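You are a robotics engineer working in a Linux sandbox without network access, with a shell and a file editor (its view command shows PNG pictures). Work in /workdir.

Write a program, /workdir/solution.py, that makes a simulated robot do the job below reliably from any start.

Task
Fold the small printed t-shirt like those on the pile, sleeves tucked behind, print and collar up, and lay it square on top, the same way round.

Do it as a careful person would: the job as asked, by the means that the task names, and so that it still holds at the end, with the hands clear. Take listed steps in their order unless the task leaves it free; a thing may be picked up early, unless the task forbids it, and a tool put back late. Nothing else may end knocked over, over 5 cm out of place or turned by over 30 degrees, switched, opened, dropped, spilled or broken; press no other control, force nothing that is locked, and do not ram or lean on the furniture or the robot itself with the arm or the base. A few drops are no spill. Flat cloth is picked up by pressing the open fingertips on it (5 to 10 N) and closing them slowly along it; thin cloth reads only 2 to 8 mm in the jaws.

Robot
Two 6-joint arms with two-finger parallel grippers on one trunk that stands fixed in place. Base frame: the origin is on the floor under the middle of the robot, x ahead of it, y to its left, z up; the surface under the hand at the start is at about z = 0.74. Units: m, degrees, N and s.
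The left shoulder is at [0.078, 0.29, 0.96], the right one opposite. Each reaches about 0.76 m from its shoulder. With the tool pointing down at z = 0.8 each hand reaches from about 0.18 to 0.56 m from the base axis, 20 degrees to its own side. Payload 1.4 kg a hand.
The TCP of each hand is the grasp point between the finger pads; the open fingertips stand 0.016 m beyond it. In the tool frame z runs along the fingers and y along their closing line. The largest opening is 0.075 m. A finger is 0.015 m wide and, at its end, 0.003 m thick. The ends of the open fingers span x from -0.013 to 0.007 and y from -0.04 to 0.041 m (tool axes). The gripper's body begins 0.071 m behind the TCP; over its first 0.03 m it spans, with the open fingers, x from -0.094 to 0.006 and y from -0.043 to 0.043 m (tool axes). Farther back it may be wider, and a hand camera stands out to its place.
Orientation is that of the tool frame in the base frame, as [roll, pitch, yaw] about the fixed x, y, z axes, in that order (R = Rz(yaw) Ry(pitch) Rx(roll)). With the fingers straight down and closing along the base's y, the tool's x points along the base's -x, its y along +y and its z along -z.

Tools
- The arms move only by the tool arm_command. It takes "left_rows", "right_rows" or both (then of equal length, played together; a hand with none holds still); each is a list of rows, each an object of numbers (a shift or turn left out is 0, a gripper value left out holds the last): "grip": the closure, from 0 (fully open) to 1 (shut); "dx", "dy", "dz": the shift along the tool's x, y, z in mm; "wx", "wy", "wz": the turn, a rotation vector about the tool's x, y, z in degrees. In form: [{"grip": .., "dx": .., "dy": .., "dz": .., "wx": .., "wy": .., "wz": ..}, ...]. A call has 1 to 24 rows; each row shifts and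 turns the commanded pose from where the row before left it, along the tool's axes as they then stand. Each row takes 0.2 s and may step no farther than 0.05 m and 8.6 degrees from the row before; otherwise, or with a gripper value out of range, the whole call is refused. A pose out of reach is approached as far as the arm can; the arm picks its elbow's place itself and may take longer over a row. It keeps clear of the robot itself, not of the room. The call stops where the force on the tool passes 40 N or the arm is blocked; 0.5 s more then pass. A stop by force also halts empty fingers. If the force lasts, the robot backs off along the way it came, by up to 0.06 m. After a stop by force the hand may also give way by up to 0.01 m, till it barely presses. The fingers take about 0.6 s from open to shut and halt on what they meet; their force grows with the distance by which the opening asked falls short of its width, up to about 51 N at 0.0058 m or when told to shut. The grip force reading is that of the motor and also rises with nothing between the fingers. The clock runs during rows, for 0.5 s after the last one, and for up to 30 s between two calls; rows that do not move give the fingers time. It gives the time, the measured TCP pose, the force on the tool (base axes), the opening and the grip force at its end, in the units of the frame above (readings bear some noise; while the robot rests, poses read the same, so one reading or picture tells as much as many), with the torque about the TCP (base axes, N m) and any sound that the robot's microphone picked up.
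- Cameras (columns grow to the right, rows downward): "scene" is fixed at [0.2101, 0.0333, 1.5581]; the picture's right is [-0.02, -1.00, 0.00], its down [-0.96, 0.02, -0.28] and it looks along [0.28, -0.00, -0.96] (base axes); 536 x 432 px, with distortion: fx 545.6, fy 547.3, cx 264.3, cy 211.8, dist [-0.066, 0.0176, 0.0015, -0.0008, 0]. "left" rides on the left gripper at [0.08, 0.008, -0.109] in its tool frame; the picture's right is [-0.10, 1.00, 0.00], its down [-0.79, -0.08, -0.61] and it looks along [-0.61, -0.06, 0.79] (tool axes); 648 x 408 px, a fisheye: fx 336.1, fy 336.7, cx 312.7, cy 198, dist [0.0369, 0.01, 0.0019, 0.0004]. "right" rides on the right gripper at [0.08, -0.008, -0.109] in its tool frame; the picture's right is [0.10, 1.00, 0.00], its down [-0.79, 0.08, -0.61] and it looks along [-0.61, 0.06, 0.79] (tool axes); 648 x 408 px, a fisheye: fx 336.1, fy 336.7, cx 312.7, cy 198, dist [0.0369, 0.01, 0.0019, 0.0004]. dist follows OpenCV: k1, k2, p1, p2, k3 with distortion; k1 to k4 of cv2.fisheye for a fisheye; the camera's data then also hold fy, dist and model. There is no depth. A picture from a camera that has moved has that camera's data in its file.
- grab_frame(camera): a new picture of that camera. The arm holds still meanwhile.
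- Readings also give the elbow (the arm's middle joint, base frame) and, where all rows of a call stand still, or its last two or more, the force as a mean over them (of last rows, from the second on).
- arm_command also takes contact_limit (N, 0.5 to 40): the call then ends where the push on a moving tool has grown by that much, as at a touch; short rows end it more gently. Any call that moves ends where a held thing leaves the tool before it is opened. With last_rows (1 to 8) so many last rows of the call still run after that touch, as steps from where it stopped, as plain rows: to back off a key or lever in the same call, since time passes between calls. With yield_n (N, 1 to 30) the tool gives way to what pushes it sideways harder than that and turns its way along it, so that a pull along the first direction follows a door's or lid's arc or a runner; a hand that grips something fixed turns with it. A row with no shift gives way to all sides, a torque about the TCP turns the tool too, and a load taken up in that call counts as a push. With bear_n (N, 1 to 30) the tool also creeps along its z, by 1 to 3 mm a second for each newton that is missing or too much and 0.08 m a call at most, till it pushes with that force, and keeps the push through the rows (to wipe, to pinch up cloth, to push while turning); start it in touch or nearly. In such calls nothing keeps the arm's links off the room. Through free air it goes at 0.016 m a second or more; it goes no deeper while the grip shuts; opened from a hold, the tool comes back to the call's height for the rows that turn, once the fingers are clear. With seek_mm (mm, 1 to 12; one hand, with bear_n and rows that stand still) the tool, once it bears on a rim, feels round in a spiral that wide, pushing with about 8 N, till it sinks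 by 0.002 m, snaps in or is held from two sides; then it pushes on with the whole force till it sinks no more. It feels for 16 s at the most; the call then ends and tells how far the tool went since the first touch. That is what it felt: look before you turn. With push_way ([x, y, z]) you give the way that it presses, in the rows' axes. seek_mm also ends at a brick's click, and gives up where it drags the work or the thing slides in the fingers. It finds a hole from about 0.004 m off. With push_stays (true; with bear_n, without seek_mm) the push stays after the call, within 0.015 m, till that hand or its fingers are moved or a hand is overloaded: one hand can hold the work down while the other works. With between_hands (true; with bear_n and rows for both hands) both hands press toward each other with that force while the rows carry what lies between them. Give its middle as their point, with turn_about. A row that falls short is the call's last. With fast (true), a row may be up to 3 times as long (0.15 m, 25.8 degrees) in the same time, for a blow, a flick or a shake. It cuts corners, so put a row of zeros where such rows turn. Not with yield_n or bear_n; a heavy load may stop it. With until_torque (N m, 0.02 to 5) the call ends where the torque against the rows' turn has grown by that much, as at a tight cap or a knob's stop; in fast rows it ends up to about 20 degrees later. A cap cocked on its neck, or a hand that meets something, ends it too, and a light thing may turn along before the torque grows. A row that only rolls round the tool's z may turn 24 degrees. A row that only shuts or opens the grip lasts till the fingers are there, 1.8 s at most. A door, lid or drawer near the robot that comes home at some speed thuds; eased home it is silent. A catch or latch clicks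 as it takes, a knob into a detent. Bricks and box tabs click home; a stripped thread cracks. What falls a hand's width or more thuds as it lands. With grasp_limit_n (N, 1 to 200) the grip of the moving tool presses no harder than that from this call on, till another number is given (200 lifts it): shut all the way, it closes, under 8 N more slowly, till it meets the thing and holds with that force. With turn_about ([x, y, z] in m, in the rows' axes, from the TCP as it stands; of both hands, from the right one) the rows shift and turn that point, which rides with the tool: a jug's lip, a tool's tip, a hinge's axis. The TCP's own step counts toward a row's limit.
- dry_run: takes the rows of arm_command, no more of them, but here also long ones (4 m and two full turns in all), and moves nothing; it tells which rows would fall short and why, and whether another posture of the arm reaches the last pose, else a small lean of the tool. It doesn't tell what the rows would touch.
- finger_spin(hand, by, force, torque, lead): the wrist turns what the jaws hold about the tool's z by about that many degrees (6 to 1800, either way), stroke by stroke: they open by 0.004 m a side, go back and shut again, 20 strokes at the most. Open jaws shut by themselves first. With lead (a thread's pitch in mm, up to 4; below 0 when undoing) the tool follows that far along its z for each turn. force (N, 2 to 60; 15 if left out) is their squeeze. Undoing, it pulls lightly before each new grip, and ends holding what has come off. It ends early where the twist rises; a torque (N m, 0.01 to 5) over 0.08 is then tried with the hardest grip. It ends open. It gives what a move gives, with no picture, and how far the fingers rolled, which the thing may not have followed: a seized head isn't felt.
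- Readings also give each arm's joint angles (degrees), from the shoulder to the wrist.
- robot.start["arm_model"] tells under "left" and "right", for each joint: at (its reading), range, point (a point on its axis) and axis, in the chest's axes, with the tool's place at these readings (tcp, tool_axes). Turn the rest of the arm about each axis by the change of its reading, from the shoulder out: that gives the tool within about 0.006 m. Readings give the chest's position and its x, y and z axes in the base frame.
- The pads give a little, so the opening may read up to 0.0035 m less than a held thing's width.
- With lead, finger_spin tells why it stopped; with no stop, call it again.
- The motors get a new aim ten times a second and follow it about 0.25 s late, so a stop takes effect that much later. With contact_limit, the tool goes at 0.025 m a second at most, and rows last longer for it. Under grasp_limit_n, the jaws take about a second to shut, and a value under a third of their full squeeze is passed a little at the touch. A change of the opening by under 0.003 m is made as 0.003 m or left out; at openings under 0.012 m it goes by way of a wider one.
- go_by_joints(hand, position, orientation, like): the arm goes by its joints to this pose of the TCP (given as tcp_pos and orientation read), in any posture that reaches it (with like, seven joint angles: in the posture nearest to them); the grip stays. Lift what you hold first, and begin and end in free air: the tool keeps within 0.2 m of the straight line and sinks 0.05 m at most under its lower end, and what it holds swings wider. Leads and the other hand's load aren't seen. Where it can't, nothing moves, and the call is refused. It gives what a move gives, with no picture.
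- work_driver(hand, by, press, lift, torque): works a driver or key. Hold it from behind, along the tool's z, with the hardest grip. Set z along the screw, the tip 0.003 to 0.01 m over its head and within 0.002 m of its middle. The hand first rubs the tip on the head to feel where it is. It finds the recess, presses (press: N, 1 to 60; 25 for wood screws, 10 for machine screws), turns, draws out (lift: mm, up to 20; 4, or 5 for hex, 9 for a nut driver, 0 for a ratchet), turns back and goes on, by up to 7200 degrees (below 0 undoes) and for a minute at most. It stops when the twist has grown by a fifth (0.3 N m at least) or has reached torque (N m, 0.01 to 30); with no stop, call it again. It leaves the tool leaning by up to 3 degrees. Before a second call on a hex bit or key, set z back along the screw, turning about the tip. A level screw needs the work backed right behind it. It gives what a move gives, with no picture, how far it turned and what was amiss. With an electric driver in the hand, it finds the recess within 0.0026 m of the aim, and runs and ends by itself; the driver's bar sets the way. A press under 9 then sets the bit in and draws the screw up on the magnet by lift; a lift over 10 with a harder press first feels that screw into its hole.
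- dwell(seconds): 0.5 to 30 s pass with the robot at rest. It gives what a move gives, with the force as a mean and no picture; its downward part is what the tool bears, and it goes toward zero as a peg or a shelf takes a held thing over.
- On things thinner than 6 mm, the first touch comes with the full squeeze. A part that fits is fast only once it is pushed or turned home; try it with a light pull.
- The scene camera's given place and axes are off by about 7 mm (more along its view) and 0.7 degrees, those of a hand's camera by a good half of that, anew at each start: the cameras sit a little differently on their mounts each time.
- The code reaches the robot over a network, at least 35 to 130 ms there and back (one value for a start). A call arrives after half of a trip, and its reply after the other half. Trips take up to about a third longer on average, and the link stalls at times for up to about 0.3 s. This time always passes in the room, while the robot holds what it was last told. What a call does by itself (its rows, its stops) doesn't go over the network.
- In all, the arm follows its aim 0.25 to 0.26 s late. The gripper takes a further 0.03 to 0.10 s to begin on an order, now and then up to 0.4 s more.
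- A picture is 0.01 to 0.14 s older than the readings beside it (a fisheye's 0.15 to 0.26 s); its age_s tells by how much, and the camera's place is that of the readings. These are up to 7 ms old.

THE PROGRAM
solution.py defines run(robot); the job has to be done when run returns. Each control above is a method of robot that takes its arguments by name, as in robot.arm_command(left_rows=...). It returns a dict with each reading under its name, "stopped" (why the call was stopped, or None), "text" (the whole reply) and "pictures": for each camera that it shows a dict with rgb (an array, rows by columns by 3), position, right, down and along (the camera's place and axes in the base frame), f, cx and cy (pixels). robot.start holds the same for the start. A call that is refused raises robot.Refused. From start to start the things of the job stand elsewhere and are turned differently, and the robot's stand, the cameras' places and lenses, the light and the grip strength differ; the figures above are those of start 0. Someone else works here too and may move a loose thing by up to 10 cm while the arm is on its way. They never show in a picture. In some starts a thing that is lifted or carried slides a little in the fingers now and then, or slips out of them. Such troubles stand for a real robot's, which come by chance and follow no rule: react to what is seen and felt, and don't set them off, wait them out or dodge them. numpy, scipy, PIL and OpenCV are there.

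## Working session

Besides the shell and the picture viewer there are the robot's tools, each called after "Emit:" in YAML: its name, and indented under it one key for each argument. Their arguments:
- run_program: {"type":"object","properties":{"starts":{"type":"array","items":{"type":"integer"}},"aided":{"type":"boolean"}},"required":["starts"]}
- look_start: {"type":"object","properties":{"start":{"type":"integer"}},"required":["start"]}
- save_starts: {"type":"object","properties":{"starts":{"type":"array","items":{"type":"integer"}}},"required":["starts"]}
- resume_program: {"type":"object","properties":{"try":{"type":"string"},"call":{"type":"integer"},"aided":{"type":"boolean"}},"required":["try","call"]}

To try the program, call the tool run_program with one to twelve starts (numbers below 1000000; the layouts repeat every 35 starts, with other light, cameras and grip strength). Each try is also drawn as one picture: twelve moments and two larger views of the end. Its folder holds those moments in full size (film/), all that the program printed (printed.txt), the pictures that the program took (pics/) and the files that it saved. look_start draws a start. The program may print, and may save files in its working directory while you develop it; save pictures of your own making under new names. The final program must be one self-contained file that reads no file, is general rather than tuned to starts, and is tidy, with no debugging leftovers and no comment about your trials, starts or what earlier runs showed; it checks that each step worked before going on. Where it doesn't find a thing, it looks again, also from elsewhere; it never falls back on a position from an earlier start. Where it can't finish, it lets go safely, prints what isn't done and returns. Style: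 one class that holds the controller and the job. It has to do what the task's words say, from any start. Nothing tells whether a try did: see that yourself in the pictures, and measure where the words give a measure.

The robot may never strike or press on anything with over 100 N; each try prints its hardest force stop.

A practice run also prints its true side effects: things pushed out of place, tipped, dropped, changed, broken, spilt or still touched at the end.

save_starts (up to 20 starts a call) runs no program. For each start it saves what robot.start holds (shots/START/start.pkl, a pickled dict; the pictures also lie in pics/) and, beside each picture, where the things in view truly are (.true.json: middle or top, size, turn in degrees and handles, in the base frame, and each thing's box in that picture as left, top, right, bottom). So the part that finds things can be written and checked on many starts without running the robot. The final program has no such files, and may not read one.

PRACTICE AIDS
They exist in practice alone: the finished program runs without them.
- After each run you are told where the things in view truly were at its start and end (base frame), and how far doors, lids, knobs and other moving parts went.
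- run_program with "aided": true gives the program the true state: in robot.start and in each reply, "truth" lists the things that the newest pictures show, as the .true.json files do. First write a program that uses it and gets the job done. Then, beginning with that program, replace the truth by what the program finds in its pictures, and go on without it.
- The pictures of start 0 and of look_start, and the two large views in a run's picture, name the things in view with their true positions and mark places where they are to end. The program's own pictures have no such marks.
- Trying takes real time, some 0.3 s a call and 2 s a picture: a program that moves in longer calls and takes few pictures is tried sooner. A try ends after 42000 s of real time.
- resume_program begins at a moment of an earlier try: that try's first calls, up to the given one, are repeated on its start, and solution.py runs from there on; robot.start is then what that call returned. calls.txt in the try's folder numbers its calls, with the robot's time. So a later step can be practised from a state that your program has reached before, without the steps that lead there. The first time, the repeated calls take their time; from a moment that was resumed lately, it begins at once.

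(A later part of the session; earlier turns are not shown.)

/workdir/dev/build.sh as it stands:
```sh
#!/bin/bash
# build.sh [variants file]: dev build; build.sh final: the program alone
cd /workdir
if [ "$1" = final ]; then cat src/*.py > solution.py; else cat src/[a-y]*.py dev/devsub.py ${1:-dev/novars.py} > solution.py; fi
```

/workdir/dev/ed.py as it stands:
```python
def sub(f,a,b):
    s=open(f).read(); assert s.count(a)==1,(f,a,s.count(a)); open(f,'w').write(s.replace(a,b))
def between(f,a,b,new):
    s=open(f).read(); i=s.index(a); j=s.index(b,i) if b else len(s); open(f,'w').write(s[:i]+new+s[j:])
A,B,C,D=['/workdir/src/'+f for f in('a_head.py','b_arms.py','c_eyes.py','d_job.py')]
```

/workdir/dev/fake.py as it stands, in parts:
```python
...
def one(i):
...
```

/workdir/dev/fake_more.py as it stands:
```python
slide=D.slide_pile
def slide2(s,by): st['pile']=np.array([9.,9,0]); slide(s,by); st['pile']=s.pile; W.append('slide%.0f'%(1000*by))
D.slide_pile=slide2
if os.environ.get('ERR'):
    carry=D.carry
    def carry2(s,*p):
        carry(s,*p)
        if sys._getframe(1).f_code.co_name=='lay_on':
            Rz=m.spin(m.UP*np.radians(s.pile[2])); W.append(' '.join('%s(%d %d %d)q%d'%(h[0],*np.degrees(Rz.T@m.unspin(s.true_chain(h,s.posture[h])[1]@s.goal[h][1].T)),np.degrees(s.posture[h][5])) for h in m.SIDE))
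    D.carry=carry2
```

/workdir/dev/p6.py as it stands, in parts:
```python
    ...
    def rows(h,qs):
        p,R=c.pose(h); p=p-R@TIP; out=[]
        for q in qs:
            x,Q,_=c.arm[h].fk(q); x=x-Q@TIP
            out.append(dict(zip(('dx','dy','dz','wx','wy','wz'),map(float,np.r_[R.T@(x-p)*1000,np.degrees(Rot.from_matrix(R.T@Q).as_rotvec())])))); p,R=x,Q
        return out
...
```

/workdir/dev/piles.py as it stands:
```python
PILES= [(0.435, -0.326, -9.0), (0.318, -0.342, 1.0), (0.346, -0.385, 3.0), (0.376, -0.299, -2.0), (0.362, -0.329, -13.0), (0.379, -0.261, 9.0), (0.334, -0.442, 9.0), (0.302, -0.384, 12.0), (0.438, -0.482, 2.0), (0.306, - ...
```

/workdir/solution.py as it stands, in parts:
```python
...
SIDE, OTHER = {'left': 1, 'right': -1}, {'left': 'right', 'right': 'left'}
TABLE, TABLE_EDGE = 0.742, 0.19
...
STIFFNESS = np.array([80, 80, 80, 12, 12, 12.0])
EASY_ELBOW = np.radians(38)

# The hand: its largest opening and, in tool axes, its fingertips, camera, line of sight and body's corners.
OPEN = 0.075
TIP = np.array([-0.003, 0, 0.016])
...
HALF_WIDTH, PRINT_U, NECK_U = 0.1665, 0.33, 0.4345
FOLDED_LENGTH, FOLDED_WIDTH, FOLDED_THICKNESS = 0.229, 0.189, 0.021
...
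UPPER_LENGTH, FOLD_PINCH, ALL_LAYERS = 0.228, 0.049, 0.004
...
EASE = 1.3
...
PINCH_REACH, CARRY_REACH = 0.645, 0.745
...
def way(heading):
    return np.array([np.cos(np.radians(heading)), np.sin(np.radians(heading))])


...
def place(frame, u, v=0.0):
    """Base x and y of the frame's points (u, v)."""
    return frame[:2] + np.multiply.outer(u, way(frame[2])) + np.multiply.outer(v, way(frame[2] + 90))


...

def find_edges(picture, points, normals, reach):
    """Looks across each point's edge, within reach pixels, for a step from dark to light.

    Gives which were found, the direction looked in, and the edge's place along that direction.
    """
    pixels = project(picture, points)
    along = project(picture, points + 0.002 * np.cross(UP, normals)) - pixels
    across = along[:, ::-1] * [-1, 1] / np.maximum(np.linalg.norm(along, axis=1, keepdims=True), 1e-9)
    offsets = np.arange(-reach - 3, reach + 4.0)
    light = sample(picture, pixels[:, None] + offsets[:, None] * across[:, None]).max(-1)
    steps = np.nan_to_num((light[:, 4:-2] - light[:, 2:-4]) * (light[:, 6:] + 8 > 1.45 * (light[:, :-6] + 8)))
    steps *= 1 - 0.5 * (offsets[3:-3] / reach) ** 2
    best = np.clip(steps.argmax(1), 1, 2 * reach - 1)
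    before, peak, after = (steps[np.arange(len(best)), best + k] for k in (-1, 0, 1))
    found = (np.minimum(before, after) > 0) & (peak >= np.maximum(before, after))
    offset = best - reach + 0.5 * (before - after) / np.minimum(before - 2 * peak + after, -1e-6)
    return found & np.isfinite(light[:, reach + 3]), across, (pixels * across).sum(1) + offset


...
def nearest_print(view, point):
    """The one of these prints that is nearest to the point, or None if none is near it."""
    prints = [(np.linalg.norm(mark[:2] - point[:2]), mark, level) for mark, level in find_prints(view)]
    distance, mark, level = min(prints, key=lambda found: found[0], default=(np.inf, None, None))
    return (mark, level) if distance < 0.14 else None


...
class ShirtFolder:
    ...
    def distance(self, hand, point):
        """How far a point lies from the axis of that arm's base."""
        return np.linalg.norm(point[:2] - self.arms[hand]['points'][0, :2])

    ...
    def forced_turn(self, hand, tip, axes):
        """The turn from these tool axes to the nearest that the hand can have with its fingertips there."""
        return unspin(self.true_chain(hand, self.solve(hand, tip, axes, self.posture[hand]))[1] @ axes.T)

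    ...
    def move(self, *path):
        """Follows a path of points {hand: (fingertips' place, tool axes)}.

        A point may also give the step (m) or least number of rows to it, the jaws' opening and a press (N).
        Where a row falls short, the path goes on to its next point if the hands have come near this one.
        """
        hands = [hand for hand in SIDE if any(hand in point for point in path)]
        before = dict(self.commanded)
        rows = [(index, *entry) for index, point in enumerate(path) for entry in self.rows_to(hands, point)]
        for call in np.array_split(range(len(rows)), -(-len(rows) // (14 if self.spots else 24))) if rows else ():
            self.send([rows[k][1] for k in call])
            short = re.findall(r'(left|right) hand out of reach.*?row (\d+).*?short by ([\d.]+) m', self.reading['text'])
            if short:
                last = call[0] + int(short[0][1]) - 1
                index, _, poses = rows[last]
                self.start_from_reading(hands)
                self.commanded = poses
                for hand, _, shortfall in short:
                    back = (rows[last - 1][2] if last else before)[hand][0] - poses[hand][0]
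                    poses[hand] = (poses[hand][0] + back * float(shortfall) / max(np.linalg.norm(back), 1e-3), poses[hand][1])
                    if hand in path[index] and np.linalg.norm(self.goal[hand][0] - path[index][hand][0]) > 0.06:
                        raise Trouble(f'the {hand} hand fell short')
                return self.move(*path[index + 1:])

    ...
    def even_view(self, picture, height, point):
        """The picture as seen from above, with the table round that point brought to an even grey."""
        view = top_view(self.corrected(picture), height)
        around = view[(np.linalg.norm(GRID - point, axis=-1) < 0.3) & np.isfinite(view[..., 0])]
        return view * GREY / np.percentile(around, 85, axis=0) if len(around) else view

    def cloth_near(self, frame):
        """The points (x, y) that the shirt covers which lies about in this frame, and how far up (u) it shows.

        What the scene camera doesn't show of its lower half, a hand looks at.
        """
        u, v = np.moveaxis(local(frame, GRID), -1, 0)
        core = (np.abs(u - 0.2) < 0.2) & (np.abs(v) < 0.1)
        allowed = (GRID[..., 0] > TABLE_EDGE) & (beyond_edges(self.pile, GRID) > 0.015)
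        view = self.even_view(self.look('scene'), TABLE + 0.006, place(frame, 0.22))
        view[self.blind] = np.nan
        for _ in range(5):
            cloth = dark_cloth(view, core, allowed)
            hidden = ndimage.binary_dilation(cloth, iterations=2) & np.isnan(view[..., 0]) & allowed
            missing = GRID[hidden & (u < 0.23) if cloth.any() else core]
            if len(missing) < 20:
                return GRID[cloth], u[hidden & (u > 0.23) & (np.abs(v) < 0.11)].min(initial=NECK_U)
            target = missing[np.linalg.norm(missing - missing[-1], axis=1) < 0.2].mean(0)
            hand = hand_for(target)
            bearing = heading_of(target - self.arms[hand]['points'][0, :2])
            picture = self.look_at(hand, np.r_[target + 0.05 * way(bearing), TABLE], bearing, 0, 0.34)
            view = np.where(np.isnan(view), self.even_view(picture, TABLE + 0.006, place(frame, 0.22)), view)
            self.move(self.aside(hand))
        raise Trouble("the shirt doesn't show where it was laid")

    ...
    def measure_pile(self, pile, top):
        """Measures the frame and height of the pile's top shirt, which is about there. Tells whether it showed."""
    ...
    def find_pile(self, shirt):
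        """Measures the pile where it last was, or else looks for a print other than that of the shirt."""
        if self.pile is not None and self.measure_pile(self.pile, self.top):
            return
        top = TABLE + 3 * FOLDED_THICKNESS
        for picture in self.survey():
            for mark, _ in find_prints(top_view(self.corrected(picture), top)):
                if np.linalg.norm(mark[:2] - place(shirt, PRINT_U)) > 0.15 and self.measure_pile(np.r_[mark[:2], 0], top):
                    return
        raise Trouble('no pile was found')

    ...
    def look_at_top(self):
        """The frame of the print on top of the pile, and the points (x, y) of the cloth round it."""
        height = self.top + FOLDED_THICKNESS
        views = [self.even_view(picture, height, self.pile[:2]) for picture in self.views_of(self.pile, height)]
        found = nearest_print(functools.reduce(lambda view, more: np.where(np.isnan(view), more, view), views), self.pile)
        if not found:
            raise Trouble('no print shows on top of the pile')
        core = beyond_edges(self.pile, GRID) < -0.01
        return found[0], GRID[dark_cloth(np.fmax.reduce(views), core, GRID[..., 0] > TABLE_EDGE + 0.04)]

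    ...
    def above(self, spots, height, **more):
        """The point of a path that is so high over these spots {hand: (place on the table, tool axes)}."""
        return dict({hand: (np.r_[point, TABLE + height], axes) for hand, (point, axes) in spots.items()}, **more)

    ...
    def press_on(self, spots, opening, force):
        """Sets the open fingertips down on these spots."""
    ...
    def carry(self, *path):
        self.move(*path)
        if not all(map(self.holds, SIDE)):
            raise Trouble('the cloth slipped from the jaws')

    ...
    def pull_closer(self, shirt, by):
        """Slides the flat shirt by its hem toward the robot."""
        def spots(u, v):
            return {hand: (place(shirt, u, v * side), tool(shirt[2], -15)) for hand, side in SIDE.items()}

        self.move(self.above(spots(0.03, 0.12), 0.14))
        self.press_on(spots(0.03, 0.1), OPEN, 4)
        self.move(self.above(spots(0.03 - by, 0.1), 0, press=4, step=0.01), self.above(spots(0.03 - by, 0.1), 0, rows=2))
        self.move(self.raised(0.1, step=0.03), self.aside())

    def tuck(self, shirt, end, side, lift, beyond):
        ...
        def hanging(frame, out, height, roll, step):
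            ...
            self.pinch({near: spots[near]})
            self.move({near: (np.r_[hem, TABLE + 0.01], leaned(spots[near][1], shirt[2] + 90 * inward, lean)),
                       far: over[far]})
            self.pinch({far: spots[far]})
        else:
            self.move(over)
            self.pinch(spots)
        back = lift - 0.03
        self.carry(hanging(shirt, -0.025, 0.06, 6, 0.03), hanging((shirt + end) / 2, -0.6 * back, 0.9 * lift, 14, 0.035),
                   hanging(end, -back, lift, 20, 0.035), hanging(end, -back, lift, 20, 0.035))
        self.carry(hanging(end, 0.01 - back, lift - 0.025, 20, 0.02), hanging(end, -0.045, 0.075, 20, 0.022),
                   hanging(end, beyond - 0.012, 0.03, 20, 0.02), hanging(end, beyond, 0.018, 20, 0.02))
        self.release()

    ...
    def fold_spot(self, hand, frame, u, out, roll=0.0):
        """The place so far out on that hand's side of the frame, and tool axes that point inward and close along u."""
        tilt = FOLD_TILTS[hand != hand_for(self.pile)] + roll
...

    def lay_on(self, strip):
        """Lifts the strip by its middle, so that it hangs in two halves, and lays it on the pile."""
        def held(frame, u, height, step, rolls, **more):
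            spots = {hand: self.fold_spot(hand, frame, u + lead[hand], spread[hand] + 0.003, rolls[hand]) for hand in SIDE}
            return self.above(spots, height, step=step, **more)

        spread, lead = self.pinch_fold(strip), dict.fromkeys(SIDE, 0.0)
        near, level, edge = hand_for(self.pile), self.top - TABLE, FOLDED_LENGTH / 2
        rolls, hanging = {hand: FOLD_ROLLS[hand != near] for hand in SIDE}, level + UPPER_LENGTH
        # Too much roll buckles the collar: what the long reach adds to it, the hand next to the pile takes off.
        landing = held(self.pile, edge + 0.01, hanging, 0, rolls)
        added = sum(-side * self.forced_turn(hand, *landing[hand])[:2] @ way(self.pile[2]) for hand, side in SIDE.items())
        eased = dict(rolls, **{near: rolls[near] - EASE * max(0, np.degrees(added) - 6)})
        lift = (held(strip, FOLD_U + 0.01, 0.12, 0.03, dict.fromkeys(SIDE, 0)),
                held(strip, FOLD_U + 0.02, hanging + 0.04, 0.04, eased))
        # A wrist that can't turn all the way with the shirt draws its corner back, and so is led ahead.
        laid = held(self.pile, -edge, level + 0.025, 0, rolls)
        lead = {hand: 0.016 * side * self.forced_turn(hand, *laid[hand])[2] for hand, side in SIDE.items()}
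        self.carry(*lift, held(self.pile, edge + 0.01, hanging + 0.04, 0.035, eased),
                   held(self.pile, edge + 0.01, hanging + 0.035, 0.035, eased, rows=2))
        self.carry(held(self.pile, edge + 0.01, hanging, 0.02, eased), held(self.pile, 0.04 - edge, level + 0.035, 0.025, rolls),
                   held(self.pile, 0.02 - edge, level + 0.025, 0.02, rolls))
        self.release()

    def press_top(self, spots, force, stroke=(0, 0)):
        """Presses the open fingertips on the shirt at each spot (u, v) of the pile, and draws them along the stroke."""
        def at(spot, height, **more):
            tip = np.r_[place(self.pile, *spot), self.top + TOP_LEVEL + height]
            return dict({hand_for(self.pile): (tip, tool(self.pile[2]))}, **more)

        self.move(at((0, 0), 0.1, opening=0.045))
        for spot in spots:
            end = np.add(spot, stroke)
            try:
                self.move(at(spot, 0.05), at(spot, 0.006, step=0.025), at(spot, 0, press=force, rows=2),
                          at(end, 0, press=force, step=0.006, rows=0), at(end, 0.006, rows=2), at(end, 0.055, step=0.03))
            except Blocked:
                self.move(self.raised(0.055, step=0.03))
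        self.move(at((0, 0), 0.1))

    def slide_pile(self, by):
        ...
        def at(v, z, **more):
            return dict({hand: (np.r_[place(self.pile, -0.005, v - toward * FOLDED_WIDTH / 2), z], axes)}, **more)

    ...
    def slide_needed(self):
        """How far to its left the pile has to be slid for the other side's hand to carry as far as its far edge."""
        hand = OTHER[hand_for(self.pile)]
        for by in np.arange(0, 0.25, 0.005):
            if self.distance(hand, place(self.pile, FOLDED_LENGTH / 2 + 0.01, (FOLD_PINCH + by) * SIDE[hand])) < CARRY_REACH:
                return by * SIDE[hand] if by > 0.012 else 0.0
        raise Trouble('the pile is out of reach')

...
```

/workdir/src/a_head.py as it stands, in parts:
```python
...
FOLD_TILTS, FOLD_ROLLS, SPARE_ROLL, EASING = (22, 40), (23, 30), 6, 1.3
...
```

```bash
cd /workdir; python3 - <<'E'
import sys; sys.path.insert(0,'dev')
from ed import *
sub(B,'''            short = re.findall(r'(left|right) hand out of reach.*?row (\\d+).*?short by ([\\d.]+) m', self.reading['text'])
''','''            short = SHORTFALL.findall(self.reading['text'])
''')
sub(B,'''                    back = (rows[last - 1][2] if last else before)[hand][0] - poses[hand][0]
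                    poses[hand] = (poses[hand][0] + back * float(shortfall) / max(np.linalg.norm(back), 1e-3), poses[hand][1])
''','''                    tcp, axes = poses[hand]
                    back = (rows[last - 1][2] if last else before)[hand][0] - tcp
                    poses[hand] = (tcp + back * float(shortfall) / max(np.linalg.norm(back), 1e-3), axes)
''')
sub(A,'''EASY_ELBOW = np.radians(38)
''','''EASY_ELBOW = np.radians(38)
# How a reply tells of a row that fell short: the hand, the row and the distance.
SHORTFALL = re.compile(r'(left|right) hand out of reach.*?row (\\d+).*?short by ([\\d.]+) m')
''')
sub(D,'''                if np.linalg.norm(mark[:2] - place(shirt, PRINT_U)) > 0.15 and self.measure_pile(np.r_[mark[:2], 0], top):
''','''                apart = np.linalg.norm(mark[:2] - place(shirt, PRINT_U)) > 0.15
                if apart and self.measure_pile(np.r_[mark[:2], 0], top):
''')
sub(D,'''        found = nearest_print(functools.reduce(lambda view, more: np.where(np.isnan(view), more, view), views), self.pile)
''','''        found = nearest_print(functools.reduce(filled, views), self.pile)
''')
sub(A,'''def find_edges(picture''','''def filled(view, more):
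    """The view from above with its gaps filled from another one."""
    return np.where(np.isnan(view), more, view)


def find_edges(picture''')
sub(C,'''            view = np.where(np.isnan(view), self.even_view(picture, TABLE + 0.006, place(frame, 0.22)), view)
''','''            view = filled(view, self.even_view(picture, TABLE + 0.006, place(frame, 0.22)))
''')
sub(D,'''        self.move(self.above(spots(0.03, 0.12), 0.14))
        self.press_on(spots(0.03, 0.1), OPEN, 4)
        self.move(self.above(spots(0.03 - by, 0.1), 0, press=4, step=0.01), self.above(spots(0.03 - by, 0.1), 0, rows=2))
''','''        end = spots(0.03 - by, 0.1)
        self.move(self.above(spots(0.03, 0.12), 0.14))
        self.press_on(spots(0.03, 0.1), OPEN, 4)
        self.move(self.above(end, 0, press=4, step=0.01), self.above(end, 0, rows=2))
''')
sub(D,'''        self.carry(hanging(shirt, -0.025, 0.06, 6, 0.03), hanging((shirt + end) / 2, -0.6 * back, 0.9 * lift, 14, 0.035),
                   hanging(end, -back, lift, 20, 0.035), hanging(end, -back, lift, 20, 0.035))
''','''        high = hanging(end, -back, lift, 20, 0.035)
        self.carry(hanging(shirt, -0.025, 0.06, 6, 0.03),
                   hanging((shirt + end) / 2, -0.6 * back, 0.9 * lift, 14, 0.035), high, high)
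''')
sub(D,'''            spots = {hand: self.fold_spot(hand, frame, u + lead[hand], spread[hand] + 0.003, rolls[hand]) for hand in SIDE}
''','''            spots = {hand: self.fold_spot(hand, frame, u + lead[hand], spread[hand] + 0.003, rolls[hand])
                     for hand in SIDE}
''')
sub(D,'''        added = sum(-side * self.forced_turn(hand, *landing[hand])[:2] @ way(self.pile[2]) for hand, side in SIDE.items())
        eased = dict(rolls, **{near: rolls[near] - EASE * max(0, np.degrees(added) - 6)})
''','''        added = sum(-SIDE[hand] * self.forced_turn(hand, *landing[hand])[:2] for hand in SIDE) @ way(self.pile[2])
        eased = dict(rolls, **{near: rolls[near] - EASING * max(0, np.degrees(added) - SPARE_ROLL)})
''')
sub(D,'''        self.carry(held(self.pile, edge + 0.01, hanging, 0.02, eased), held(self.pile, 0.04 - edge, level + 0.035, 0.025, rolls),
''','''        self.carry(held(self.pile, edge + 0.01, hanging, 0.02, eased),
                   held(self.pile, 0.04 - edge, level + 0.035, 0.025, rolls),
''')
sub(D,'''                          at(end, 0, press=force, step=0.006, rows=0), at(end, 0.006, rows=2), at(end, 0.055, step=0.03))
''','''                          at(end, 0, press=force, step=0.006, rows=0), at(end, 0.006, rows=2),
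                          at(end, 0.055, step=0.03))
''')
sub(D,'''            if self.distance(hand, place(self.pile, FOLDED_LENGTH / 2 + 0.01, (FOLD_PINCH + by) * SIDE[hand])) < CARRY_REACH:
''','''            farthest = place(self.pile, FOLDED_LENGTH / 2 + 0.01, (FOLD_PINCH + by) * SIDE[hand])
            if self.distance(hand, farthest) < CARRY_REACH:
''')
sub(D,"place(self.pile, -0.005, v - toward","place(self.pile, -0.018, v - toward")
E
awk 'length>120{print FILENAME": "FNR": "length}' src/*.py; dev/build.sh final; python3 - <<'E'
import ast,re
s=open('/workdir/solution.py').read(); t=ast.parse(s)
names=[n.id for a in t.body if isinstance(a,ast.Assign) for tg in a.targets for n in ast.walk(tg) if isinstance(n,ast.Name)]
names+=[n.name for n in ast.walk(t) if isinstance(n,ast.FunctionDef)]+[a.asname or a.name for n in t.body if isinstance(n,(ast.Import,ast.ImportFrom)) for a in n.names]
print([n for n in names if len(re.findall(r'\b'+n+r'\b',s))<2], len(s.split('\n')))
E
dev/build.sh; OMP_NUM_THREADS=1 TURN=45 timeout 550 python3 dev/fake.py 0 8 22 2>&1 | tail -30 | cut -c1-200; dev/build.sh final
```

```text
['__init__'] 1027
The shirt lies folded on the pile.
The shirt lies folded on the pile.
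The shirt lies folded on the pile.
0 cpu 7 sim 238.2 slide60; slide-66
8 cpu 7 sim 246.1 slide175; slide-181
22 cpu 6 sim 254.8 pull77; slide85; slide-91
```

Emit:
run_program:
  starts: [500,501,502,503,504,505,506,507,508,509,510,511]
  aided: false

```text
start 500: the program ran to its end; ended at 282 s after 147 calls; force stops 0; side effects: none; picture: runs/030_start500/film.png
truly, at the start (base frame, m): small printed t-shirt middle [0.488, -0.069, 0.742], its own corners (two of the hem, then the upper outer ends) [[0.28, 0.127, 0.742], [0.237, -0.204, 0.742], [0.569, -0.334, 0.743], [0.634, 0.166, 0.743]], the middle of its top edge [0.689, -0.095, 0.742], 100% lying open; folded printed t-shirt middle [0.35, -0.481, 0.792], turned -94.0 degrees; folded printed t-shirt middle [0.354, -0.49, 0.771], turned -93.0 degrees; folded printed t-shirt middle [0.359, -0.487, 0.75], turned -96.0 degrees
truly, at the end (base frame, m): small printed t-shirt middle [0.342, -0.486, 0.816], its own corners (two of the hem, then the upper outer ends) [[0.415, -0.433, 0.806], [0.412, -0.517, 0.814], [0.418, -0.496, 0.817], [0.387, -0.483, 0.83]], the middle of its top edge [0.457, -0.487, 0.804], 29% lying open; folded printed t-shirt middle [0.35, -0.486, 0.792], turned -96.0 degrees; folded printed t-shirt middle [0.354, -0.491, 0.771], turned -95.0 degrees; folded printed t-shirt middle [0.357, -0.491, 0.75], turned -96.0 degrees; banded t-shirt roll middle [0.472, -0.698, 0.76], turned -89.0 degrees
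truly, parts that move: brown carton left bottom flap turns from 90 (shut) to 0 (open) degrees: 0 at the start, 0 to 0 on the way, 0 at the end; brown carton front bottom flap turns from 90 (shut) to 0 (open) degrees: 0 at the start, 0 to 0 on the way, 0 at the end; brown carton left wall turns from 90 (shut) to 0 (open) degrees: 2 at the start, 2 to 2 on the way, 2 at the end; brown carton left top flap turns from 90 (shut) to 0 (open) degrees: 0 at the start, 0 to 0 on the way, 0 at the end
The shirt lies folded on the pile.

start 501: the program ran to its end; ended at 273 s after 139 calls; force stops 0; side effects: none; picture: runs/030_start501/film.png
truly, at the start (base frame, m): small printed t-shirt middle [0.451, -0.037, 0.742], its own corners (two of the hem, then the upper outer ends) [[0.232, 0.145, 0.742], [0.209, -0.187, 0.742], [0.548, -0.297, 0.743], [0.583, 0.206, 0.743]], the middle of its top edge [0.653, -0.052, 0.742], 100% lying open; folded printed t-shirt middle [0.34, -0.43, 0.792], turned -92.0 degrees; folded printed t-shirt middle [0.343, -0.438, 0.771], turned -91.0 degrees; folded printed t-shirt middle [0.349, -0.434, 0.75], turned -94.0 degrees
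truly, at the end (base frame, m): small printed t-shirt middle [0.327, -0.426, 0.816], its own corners (two of the hem, then the upper outer ends) [[0.4, -0.384, 0.809], [0.403, -0.442, 0.813], [0.392, -0.404, 0.814], [0.344, -0.413, 0.827]], the middle of its top edge [0.439, -0.422, 0.807], 27% lying open; folded printed t-shirt middle [0.342, -0.429, 0.792], turned -93.0 degrees; folded printed t-shirt middle [0.345, -0.436, 0.771], turned -92.0 degrees; folded printed t-shirt middle [0.349, -0.438, 0.75], turned -93.0 degrees; banded t-shirt roll middle [0.422, -0.648, 0.76], turned -89.0 degrees
truly, parts that move: brown carton left bottom flap turns from 90 (shut) to 0 (open) degrees: 0 at the start, 0 to 0 on the way, 0 at the end; brown carton front bottom flap turns from 90 (shut) to 0 (open) degrees: 0 at the start, 0 to 0 on the way, 0 at the end; brown carton left wall turns from 90 (shut) to 0 (open) degrees: 2 at the start, 2 to 2 on the way, 2 at the end; brown carton left top flap turns from 90 (shut) to 0 (open) degrees: 0 at the start, 0 to 0 on the way, 0 at the end; brown carton front top flap turns from 90 (shut) to 0 (open) degrees: 0 at the start, 0 to 0 on the way, 0 at the end
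The shirt lies folded on the pile.

start 502: the program ran to its end; ended at 232 s after 121 calls; force stops 0; side effects: none; picture: runs/030_start502/film.png
truly, at the start (base frame, m): small printed t-shirt middle [0.424, 0.01, 0.742], its own corners (two of the hem, then the upper outer ends) [[0.201, 0.187, 0.742], [0.185, -0.145, 0.742], [0.526, -0.248, 0.743], [0.551, 0.256, 0.743]], the middle of its top edge [0.627, 0.0, 0.742], 100% lying open; folded printed t-shirt middle [0.345, -0.372, 0.792], turned -77.0 degrees; folded printed t-shirt middle [0.351, -0.374, 0.771], turned -76.0 degrees; folded printed t-shirt middle [0.356, -0.366, 0.75], turned -79.0 degrees
truly, at the end (base frame, m): small printed t-shirt middle [0.33, -0.375, 0.814], its own corners (two of the hem, then the upper outer ends) [[0.403, -0.31, 0.807], [0.416, -0.423, 0.806], [0.372, -0.39, 0.818], [0.398, -0.378, 0.813]], the middle of its top edge [0.442, -0.343, 0.804], 29% lying open; folded printed t-shirt middle [0.345, -0.372, 0.792], turned -77.0 degrees; folded printed t-shirt middle [0.351, -0.374, 0.771], turned -76.0 degrees; folded printed t-shirt middle [0.356, -0.366, 0.75], turned -79.0 degrees; banded t-shirt roll middle [0.422, -0.598, 0.76], turned -89.0 degrees
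truly, parts that move: brown carton left bottom flap turns from 90 (shut) to 0 (open) degrees: 0 at the start, 0 to 0 on the way, 0 at the end; brown carton left wall turns from 90 (shut) to 0 (open) degrees: 2 at the start, 2 to 2 on the way, 2 at the end; brown carton front bottom flap turns from 90 (shut) to 0 (open) degrees: 0 at the start, 0 to 0 on the way, 0 at the end; brown carton left top flap turns from 90 (shut) to 0 (open) degrees: 0 at the start, 0 to 0 on the way, 0 at the end
The shirt lies folded on the pile.

start 503: the program ran to its end; ended at 245 s after 128 calls; force stops 0; side effects: none; picture: runs/030_start503/film.png
truly, at the start (base frame, m): small printed t-shirt middle [0.478, 0.087, 0.742], its own corners (two of the hem, then the upper outer ends) [[0.239, 0.243, 0.742], [0.254, -0.089, 0.742], [0.604, -0.159, 0.743], [0.581, 0.345, 0.743]], the middle of its top edge [0.681, 0.097, 0.742], 100% lying open; folded printed t-shirt middle [0.378, -0.337, 0.792], turned -80.0 degrees; folded printed t-shirt middle [0.384, -0.338, 0.771], turned -78.0 degrees; folded printed t-shirt middle [0.389, -0.33, 0.75], turned -81.0 degrees
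truly, at the end (base frame, m): small printed t-shirt middle [0.368, -0.334, 0.815], its own corners (two of the hem, then the upper outer ends) [[0.438, -0.301, 0.808], [0.452, -0.374, 0.808], [0.409, -0.353, 0.809], [0.449, -0.313, 0.805]], the middle of its top edge [0.483, -0.311, 0.804], 28% lying open; folded printed t-shirt middle [0.378, -0.337, 0.792], turned -80.0 degrees; folded printed t-shirt middle [0.384, -0.338, 0.771], turned -78.0 degrees; folded printed t-shirt middle [0.389, -0.33, 0.75], turned -81.0 degrees; banded t-shirt roll middle [0.472, -0.548, 0.76], turned -89.0 degrees
truly, parts that move: brown carton left bottom flap turns from 90 (shut) to 0 (open) degrees: 0 at the start, 0 to 0 on the way, 0 at the end; brown carton left wall turns from 90 (shut) to 0 (open) degrees: 2 at the start, 2 to 2 on the way, 2 at the end; brown carton front bottom flap turns from 90 (shut) to 0 (open) degrees: 0 at the start, 0 to 0 on the way, 0 at the end; brown carton left top flap turns from 90 (shut) to 0 (open) degrees: 0 at the start, 0 to 0 on the way, 0 at the end
The shirt lies folded on the pile.

start 504: the program ran to its end; ended at 324 s after 164 calls; force stops 0; side effects: none; picture: runs/030_start504/film.png
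truly, at the start (base frame, m): small printed t-shirt middle [0.53, -0.073, 0.742], its own corners (two of the hem, then the upper outer ends) [[0.309, 0.107, 0.742], [0.289, -0.226, 0.742], [0.63, -0.332, 0.743], [0.659, 0.172, 0.743]], the middle of its top edge [0.733, -0.085, 0.742], 100% lying open; folded printed t-shirt middle [0.423, -0.48, 0.792], turned -86.0 degrees; folded printed t-shirt middle [0.43, -0.483, 0.771], turned -85.0 degrees; folded printed t-shirt middle [0.435, -0.478, 0.75], turned -87.0 degrees
truly, at the end (base frame, m): small printed t-shirt middle [0.41, -0.485, 0.815], its own corners (two of the hem, then the upper outer ends) [[0.506, -0.411, 0.809], [0.489, -0.527, 0.81], [0.492, -0.482, 0.808], [0.463, -0.517, 0.819]], the middle of its top edge [0.522, -0.456, 0.804], 29% lying open; folded printed t-shirt middle [0.417, -0.483, 0.792], turned -86.0 degrees; folded printed t-shirt middle [0.425, -0.479, 0.771], turned -85.0 degrees; folded printed t-shirt middle [0.429, -0.477, 0.75], turned -85.0 degrees; banded t-shirt roll middle [0.472, -0.698, 0.76], turned -89.0 degrees
truly, parts that move: brown carton left bottom flap turns from 90 (shut) to 0 (open) degrees: 0 at the start, 0 to 0 on the way, 0 at the end; brown carton left wall turns from 90 (shut) to 0 (open) degrees: 2 at the start, 2 to 2 on the way, 2 at the end; brown carton front bottom flap turns from 90 (shut) to 0 (open) degrees: 0 at the start, 0 to 0 on the way, 0 at the end; brown carton left top flap turns from 90 (shut) to 0 (open) degrees: 0 at the start, 0 to 0 on the way, 0 at the end; brown carton front top flap turns from 90 (shut) to 0 (open) degrees: 0 at the start, 0 to 0 on the way, 0 at the end
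The shirt lies folded on the pile.

start 505: the program ran to its end; ended at 255 s after 121 calls; force stops 0; side effects: none; picture: runs/030_start505/film.png
truly, at the start (base frame, m): small printed t-shirt middle [0.479, 0.006, 0.742], its own corners (two of the hem, then the upper outer ends) [[0.255, 0.182, 0.742], [0.241, -0.151, 0.742], [0.583, -0.251, 0.743], [0.604, 0.253, 0.743]], the middle of its top edge [0.682, -0.003, 0.742], 100% lying open; folded printed t-shirt middle [0.308, -0.38, 0.792], turned -95.0 degrees; folded printed t-shirt middle [0.311, -0.391, 0.771], turned -94.0 degrees; folded printed t-shirt middle [0.317, -0.387, 0.75], turned -97.0 degrees
truly, at the end (base frame, m): small printed t-shirt middle [0.303, -0.386, 0.816], its own corners (two of the hem, then the upper outer ends) [[0.374, -0.388, 0.808], [0.37, -0.466, 0.804], [0.351, -0.444, 0.811], [0.35, -0.426, 0.806]], the middle of its top edge [0.42, -0.382, 0.804], 29% lying open; folded printed t-shirt middle [0.308, -0.38, 0.792], turned -95.0 degrees; folded printed t-shirt middle [0.311, -0.391, 0.771], turned -94.0 degrees; folded printed t-shirt middle [0.317, -0.387, 0.75], turned -97.0 degrees; banded t-shirt roll middle [0.422, -0.598, 0.76], turned -89.0 degrees
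truly, parts that move: brown carton left bottom flap turns from 90 (shut) to 0 (open) degrees: 0 at the start, 0 to 0 on the way, 0 at the end; brown carton front bottom flap turns from 90 (shut) to 0 (open) degrees: 0 at the start, 0 to 0 on the way, 0 at the end; brown carton left wall turns from 90 (shut) to 0 (open) degrees: 2 at the start, 2 to 2 on the way, 2 at the end
The shirt lies folded on the pile.

start 506: the program ran to its end; ended at 289 s after 144 calls; force stops 0; side effects: none; picture: runs/030_start506/film.png
truly, at the start (base frame, m): small printed t-shirt middle [0.503, 0.041, 0.742], its own corners (two of the hem, then the upper outer ends) [[0.263, 0.196, 0.742], [0.28, -0.137, 0.742], [0.63, -0.205, 0.743], [0.605, 0.299, 0.743]], the middle of its top edge [0.706, 0.052, 0.742], 100% lying open; folded printed t-shirt middle [0.351, -0.365, 0.792], turned -99.0 degrees; folded printed t-shirt middle [0.353, -0.378, 0.771], turned -98.0 degrees; folded printed t-shirt middle [0.359, -0.374, 0.75], turned -101.0 degrees
truly, at the end (base frame, m): small printed t-shirt middle [0.344, -0.363, 0.815], its own corners (two of the hem, then the upper outer ends) [[0.415, -0.357, 0.804], [0.408, -0.428, 0.813], [0.376, -0.381, 0.813], [0.4, -0.392, 0.812]], the middle of its top edge [0.451, -0.391, 0.806], 28% lying open; folded printed t-shirt middle [0.355, -0.364, 0.792], turned -102.0 degrees; folded printed t-shirt middle [0.355, -0.376, 0.771], turned -100.0 degrees; folded printed t-shirt middle [0.36, -0.377, 0.75], turned -101.0 degrees; banded t-shirt roll middle [0.422, -0.598, 0.76], turned -89.0 degrees
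truly, parts that move: brown carton left bottom flap turns from 90 (shut) to 0 (open) degrees: 0 at the start, 0 to 0 on the way, 0 at the end; brown carton front bottom flap turns from 90 (shut) to 0 (open) degrees: 0 at the start, 0 to 0 on the way, 0 at the end; brown carton left wall turns from 90 (shut) to 0 (open) degrees: 2 at the start, 2 to 2 on the way, 2 at the end; brown carton left top flap turns from 90 (shut) to 0 (open) degrees: 0 at the start, 0 to 0 on the way, 0 at the end; brown carton front top flap turns from 90 (shut) to 0 (open) degrees: 0 at the start, 0 to 0 on the way, 0 at the end
The shirt lies folded on the pile.

start 507: the program ran to its end; ended at 215 s after 113 calls; force stops 0; side effects: none; picture: runs/030_start507/film.png
truly, at the start (base frame, m): small printed t-shirt middle [0.477, 0.105, 0.742], its own corners (two of the hem, then the upper outer ends) [[0.253, 0.281, 0.742], [0.239, -0.051, 0.742], [0.579, -0.152, 0.743], [0.603, 0.352, 0.743]], the middle of its top edge [0.68, 0.096, 0.742], 100% lying open; folded printed t-shirt middle [0.415, -0.333, 0.792], turned -85.0 degrees; folded printed t-shirt middle [0.421, -0.336, 0.771], turned -84.0 degrees; folded printed t-shirt middle [0.427, -0.331, 0.75], turned -87.0 degrees
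truly, at the end (base frame, m): small printed t-shirt middle [0.403, -0.327, 0.816], its own corners (two of the hem, then the upper outer ends) [[0.465, -0.263, 0.808], [0.48, -0.372, 0.818], [0.439, -0.329, 0.817], [0.457, -0.291, 0.811]], the middle of its top edge [0.511, -0.308, 0.804], 27% lying open; folded printed t-shirt middle [0.415, -0.333, 0.792], turned -85.0 degrees; folded printed t-shirt middle [0.421, -0.336, 0.771], turned -84.0 degrees; folded printed t-shirt middle [0.427, -0.331, 0.75], turned -87.0 degrees; banded t-shirt roll middle [0.472, -0.548, 0.76], turned -89.0 degrees; brown carton left bottom flap middle [0.48, -0.73, 0.748], turned to 0.0 degrees (shut 90.0, open 0.0)
truly, parts that move: brown carton left bottom flap turns from 90 (shut) to 0 (open) degrees: 0 at the start, 0 to 0 on the way, 0 at the end; brown carton left wall turns from 90 (shut) to 0 (open) degrees: 2 at the start, 2 to 2 on the way, 2 at the end; brown carton front bottom flap turns from 90 (shut) to 0 (open) degrees: 0 at the start, 0 to 0 on the way, 0 at the end; brown carton left top flap turns from 90 (shut) to 0 (open) degrees: 0 at the start, 0 to 0 on the way, 0 at the end
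The shirt lies folded on the pile.

start 508: the program ran to its end; ended at 216 s after 111 calls; force stops 0; side effects: none; picture: runs/030_start508/film.png
truly, at the start (base frame, m): small printed t-shirt middle [0.43, 0.074, 0.742], its own corners (two of the hem, then the upper outer ends) [[0.222, 0.269, 0.742], [0.179, -0.061, 0.742], [0.511, -0.191, 0.743], [0.576, 0.31, 0.743]], the middle of its top edge [0.631, 0.048, 0.742], 100% lying open; folded printed t-shirt middle [0.288, -0.271, 0.792], turned -87.0 degrees; folded printed t-shirt middle [0.294, -0.275, 0.771], turned -86.0 degrees; folded printed t-shirt middle [0.299, -0.27, 0.75], turned -88.0 degrees
truly, at the end (base frame, m): small printed t-shirt middle [0.285, -0.266, 0.815], its own corners (two of the hem, then the upper outer ends) [[0.357, -0.245, 0.811], [0.383, -0.312, 0.812], [0.314, -0.269, 0.831], [0.346, -0.257, 0.803]], the middle of its top edge [0.398, -0.277, 0.804], 28% lying open; folded printed t-shirt middle [0.288, -0.271, 0.792], turned -87.0 degrees; folded printed t-shirt middle [0.294, -0.275, 0.771], turned -86.0 degrees; folded printed t-shirt middle [0.299, -0.27, 0.75], turned -88.0 degrees; banded t-shirt roll middle [0.422, -0.548, 0.76], turned -89.0 degrees; brown carton left bottom flap middle [0.43, -0.73, 0.748], turned to 0.0 degrees (shut 90.0, open 0.0)
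truly, parts that move: brown carton left bottom flap turns from 90 (shut) to 0 (open) degrees: 0 at the start, 0 to 0 on the way, 0 at the end
The shirt lies folded on the pile.

start 509: the program ran to its end; ended at 311 s after 155 calls; force stops 0; side effects: none; picture: runs/030_start509/film.png
truly, at the start (base frame, m): small printed t-shirt middle [0.522, -0.001, 0.742], its own corners (two of the hem, then the upper outer ends) [[0.3, 0.178, 0.742], [0.282, -0.155, 0.742], [0.623, -0.26, 0.743], [0.651, 0.244, 0.743]], the middle of its top edge [0.725, -0.013, 0.742], 100% lying open; folded printed t-shirt middle [0.371, -0.412, 0.792], turned -107.0 degrees; folded printed t-shirt middle [0.371, -0.423, 0.771], turned -106.0 degrees; folded printed t-shirt middle [0.378, -0.417, 0.75], turned -108.0 degrees
truly, at the end (base frame, m): small printed t-shirt middle [0.377, -0.421, 0.814], its own corners (two of the hem, then the upper outer ends) [[0.477, -0.43, 0.812], [0.43, -0.5, 0.812], [0.426, -0.445, 0.811], [0.44, -0.451, 0.812]], the middle of its top edge [0.487, -0.444, 0.803], 29% lying open; folded printed t-shirt middle [0.379, -0.416, 0.792], turned -107.0 degrees; folded printed t-shirt middle [0.381, -0.421, 0.771], turned -107.0 degrees; folded printed t-shirt middle [0.385, -0.421, 0.75], turned -107.0 degrees; banded t-shirt roll middle [0.472, -0.648, 0.76], turned -89.0 degrees
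truly, parts that move: brown carton left bottom flap turns from 90 (shut) to 0 (open) degrees: 0 at the start, 0 to 0 on the way, 0 at the end; brown carton front bottom flap turns from 90 (shut) to 0 (open) degrees: 0 at the start, 0 to 0 on the way, 0 at the end; brown carton left wall turns from 90 (shut) to 0 (open) degrees: 2 at the start, 2 to 2 on the way, 2 at the end
The shirt lies folded on the pile.

start 510: the program ran to its end; ended at 302 s after 147 calls; force stops 0; side effects: none; picture: runs/030_start510/film.png
truly, at the start (base frame, m): small printed t-shirt middle [0.506, -0.032, 0.742], its own corners (two of the hem, then the upper outer ends) [[0.286, 0.149, 0.742], [0.264, -0.183, 0.742], [0.604, -0.292, 0.743], [0.637, 0.212, 0.743]], the middle of its top edge [0.709, -0.046, 0.742], 100% lying open; folded printed t-shirt middle [0.437, -0.429, 0.792], turned -94.0 degrees; folded printed t-shirt middle [0.44, -0.438, 0.771], turned -93.0 degrees; folded printed t-shirt middle [0.446, -0.434, 0.75], turned -95.0 degrees
truly, at the end (base frame, m): small printed t-shirt middle [0.427, -0.419, 0.816], its own corners (two of the hem, then the upper outer ends) [[0.511, -0.389, 0.813], [0.508, -0.43, 0.809], [0.508, -0.425, 0.81], [0.459, -0.407, 0.821]], the middle of its top edge [0.537, -0.421, 0.805], 28% lying open; folded printed t-shirt middle [0.436, -0.429, 0.792], turned -94.0 degrees; folded printed t-shirt middle [0.441, -0.432, 0.771], turned -94.0 degrees; folded printed t-shirt middle [0.445, -0.432, 0.75], turned -93.0 degrees; banded t-shirt roll middle [0.472, -0.648, 0.76], turned -89.0 degrees
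truly, parts that move: brown carton left bottom flap turns from 90 (shut) to 0 (open) degrees: 0 at the start, 0 to 0 on the way, 0 at the end; brown carton left wall turns from 90 (shut) to 0 (open) degrees: 2 at the start, 2 to 2 on the way, 2 at the end; brown carton front bottom flap turns from 90 (shut) to 0 (open) degrees: 0 at the start, 0 to 0 on the way, 0 at the end; brown carton left top flap turns from 90 (shut) to 0 (open) degrees: 0 at the start, 0 to 0 on the way, 0 at the end; brown carton front top flap turns from 90 (shut) to 0 (open) degrees: 0 at the start, 0 to 0 on the way, 0 at the end
The shirt lies folded on the pile.

start 511: the program ran to its end; ended at 212 s after 111 calls; force stops 0; side effects: none; picture: runs/030_start511/film.png
truly, at the start (base frame, m): small printed t-shirt middle [0.477, -0.022, 0.742], its own corners (two of the hem, then the upper outer ends) [[0.268, 0.172, 0.742], [0.227, -0.158, 0.742], [0.558, -0.285, 0.743], [0.622, 0.214, 0.743]], the middle of its top edge [0.678, -0.047, 0.742], 100% lying open; folded printed t-shirt middle [0.297, -0.36, 0.792], turned -88.0 degrees; folded printed t-shirt middle [0.304, -0.365, 0.771], turned -87.0 degrees; folded printed t-shirt middle [0.307, -0.361, 0.75], turned -90.0 degrees
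truly, at the end (base frame, m): small printed t-shirt middle [0.282, -0.357, 0.816], its own corners (two of the hem, then the upper outer ends) [[0.354, -0.312, 0.807], [0.378, -0.402, 0.809], [0.31, -0.346, 0.807], [0.356, -0.395, 0.82]], the middle of its top edge [0.396, -0.353, 0.804], 27% lying open; folded printed t-shirt middle [0.297, -0.36, 0.792], turned -88.0 degrees; folded printed t-shirt middle [0.303, -0.365, 0.771], turned -87.0 degrees; folded printed t-shirt middle [0.307, -0.361, 0.75], turned -90.0 degrees; banded t-shirt roll middle [0.422, -0.648, 0.76], turned -89.0 degrees
The shirt lies folded on the pile.
```

```bash
cd /workdir; cmp solution.py runs/030_start500/solution.py && echo same; cat src/*.py | cmp - solution.py && echo final; ls runs/030_start500 runs/030_start500/film; ls runs/030_start500/pics | tail -8; cat runs/030_start500/pics/$(ls runs/030_start500/pics | grep json | tail -1); python3 -c "
from PIL import Image
print(Image.open('runs/030_start500/film.png').size, Image.open('runs/030_start500/film/'+__import__('os').listdir('runs/030_start500/film')[0]).size)"; cat dev/ev.py
```

```text
same
final
runs/030_start500:
calls.txt
film
film.png
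pics
printed.txt
solution.py

runs/030_start500/film:
00_0s.png
01_20s.png
02_42s.png
03_54s.png
04_73s.png
05_90s.png
06_103s.png
07_123s.png
08_160s.png
09_191s.png
10_239s.png
11_282s.png
164_right.json
164_right.png
174_right.json
174_right.png
176_right.json
176_right.png
178_right.json
178_right.png
{"position": [0.3356, -0.523, 1.0968], "right": [-0.9153, 0.4027, -0.0061], "down": [0.3768, 0.8619, 0.3395], "along": [0.1419, 0.3084, -0.9406], "f": 336.1, "cx": 312.7, "cy": 198.0, "fy": 336.7, "dist": [0.0369, 0.01, 0.0019, 0.0004], "model": "fisheye", "age_s": 0.209}(1280, 1000) (640, 400)
# ev.py run starts|all mode: f = final views, t = after each tuck
exec(open('/workdir/dev/vw.py').read())
run,st,mode=sys.argv[1:4]; ims=[]
def pile_of(V):
    for v in V[::-1]:
        P=[t for t in v['truth'] if t['name'].startswith('folded') and t['centre'][2]>0.785]
        if P: return np.r_[P[0]['centre'][:2],P[0]['yaw']+90]
for n,d in tries(run,st):
    V=views(d); L=open(d+'/log.txt').read().split('\n'); var=L[0].replace('_PINCH','').replace("'",'').replace(' ','')
    cl=' '.join('/'.join(re.findall(r' o([\d.]+)',l)).replace('75.0','-') for l in L if l.startswith('close'))
    print(n,var,cl,[l[l.rindex('['):].replace('.0','').replace(' ','') for l in L if l.startswith('>> find_strip')][-1:],[l[11:].replace(' ','') for l in L if l.startswith('>> inspect')],[l.strip()[:130] for l in L if l.startswith('      !') or 'Trouble:' in l or l.startswith('SAY')][:4])
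    if 't' in mode:
        for v in [v for v in V if v['tag']=='cloth_near'][:2]:
            T=[t for t in v['truth'] if t['name'].startswith('small')]; p=pix(v)
            m=min(find_prints(top_view(p,0.746)),key=lambda r:abs(r[0][1]))[0]
            ims.append(show(tv(p,m,0.746,np.arange(0.16,-0.37,-0.0016),np.arange(0.25,-0.25,-0.0016)),str(n)))
    if 'f' in mode and any(l.startswith('>> find_strip') for l in L):
        last=[v for v in V if v['tag']=='views_of'][-3:]; F=pile_of(V)
        if F is None: F=np.array(PILES[n%35])
        us,vs=np.arange(0.165,-0.165,-0.001),np.arange(0.155,-0.155,-0.001); T=[tv(pix(v),F,0.815,us,vs) for v in last]
        for k in ((0,2) if '2' in mode else (2,)):
            t=T[k].copy()
            for o in T[1],T[2-k]: t=np.where(np.isnan(t),o,t)
            o=show(t,str(n)); cv2.rectangle(o,(155-94,165-114),(155+94,165+114),(0,200,0),1); ims.append(o)
grid(ims,6)
```

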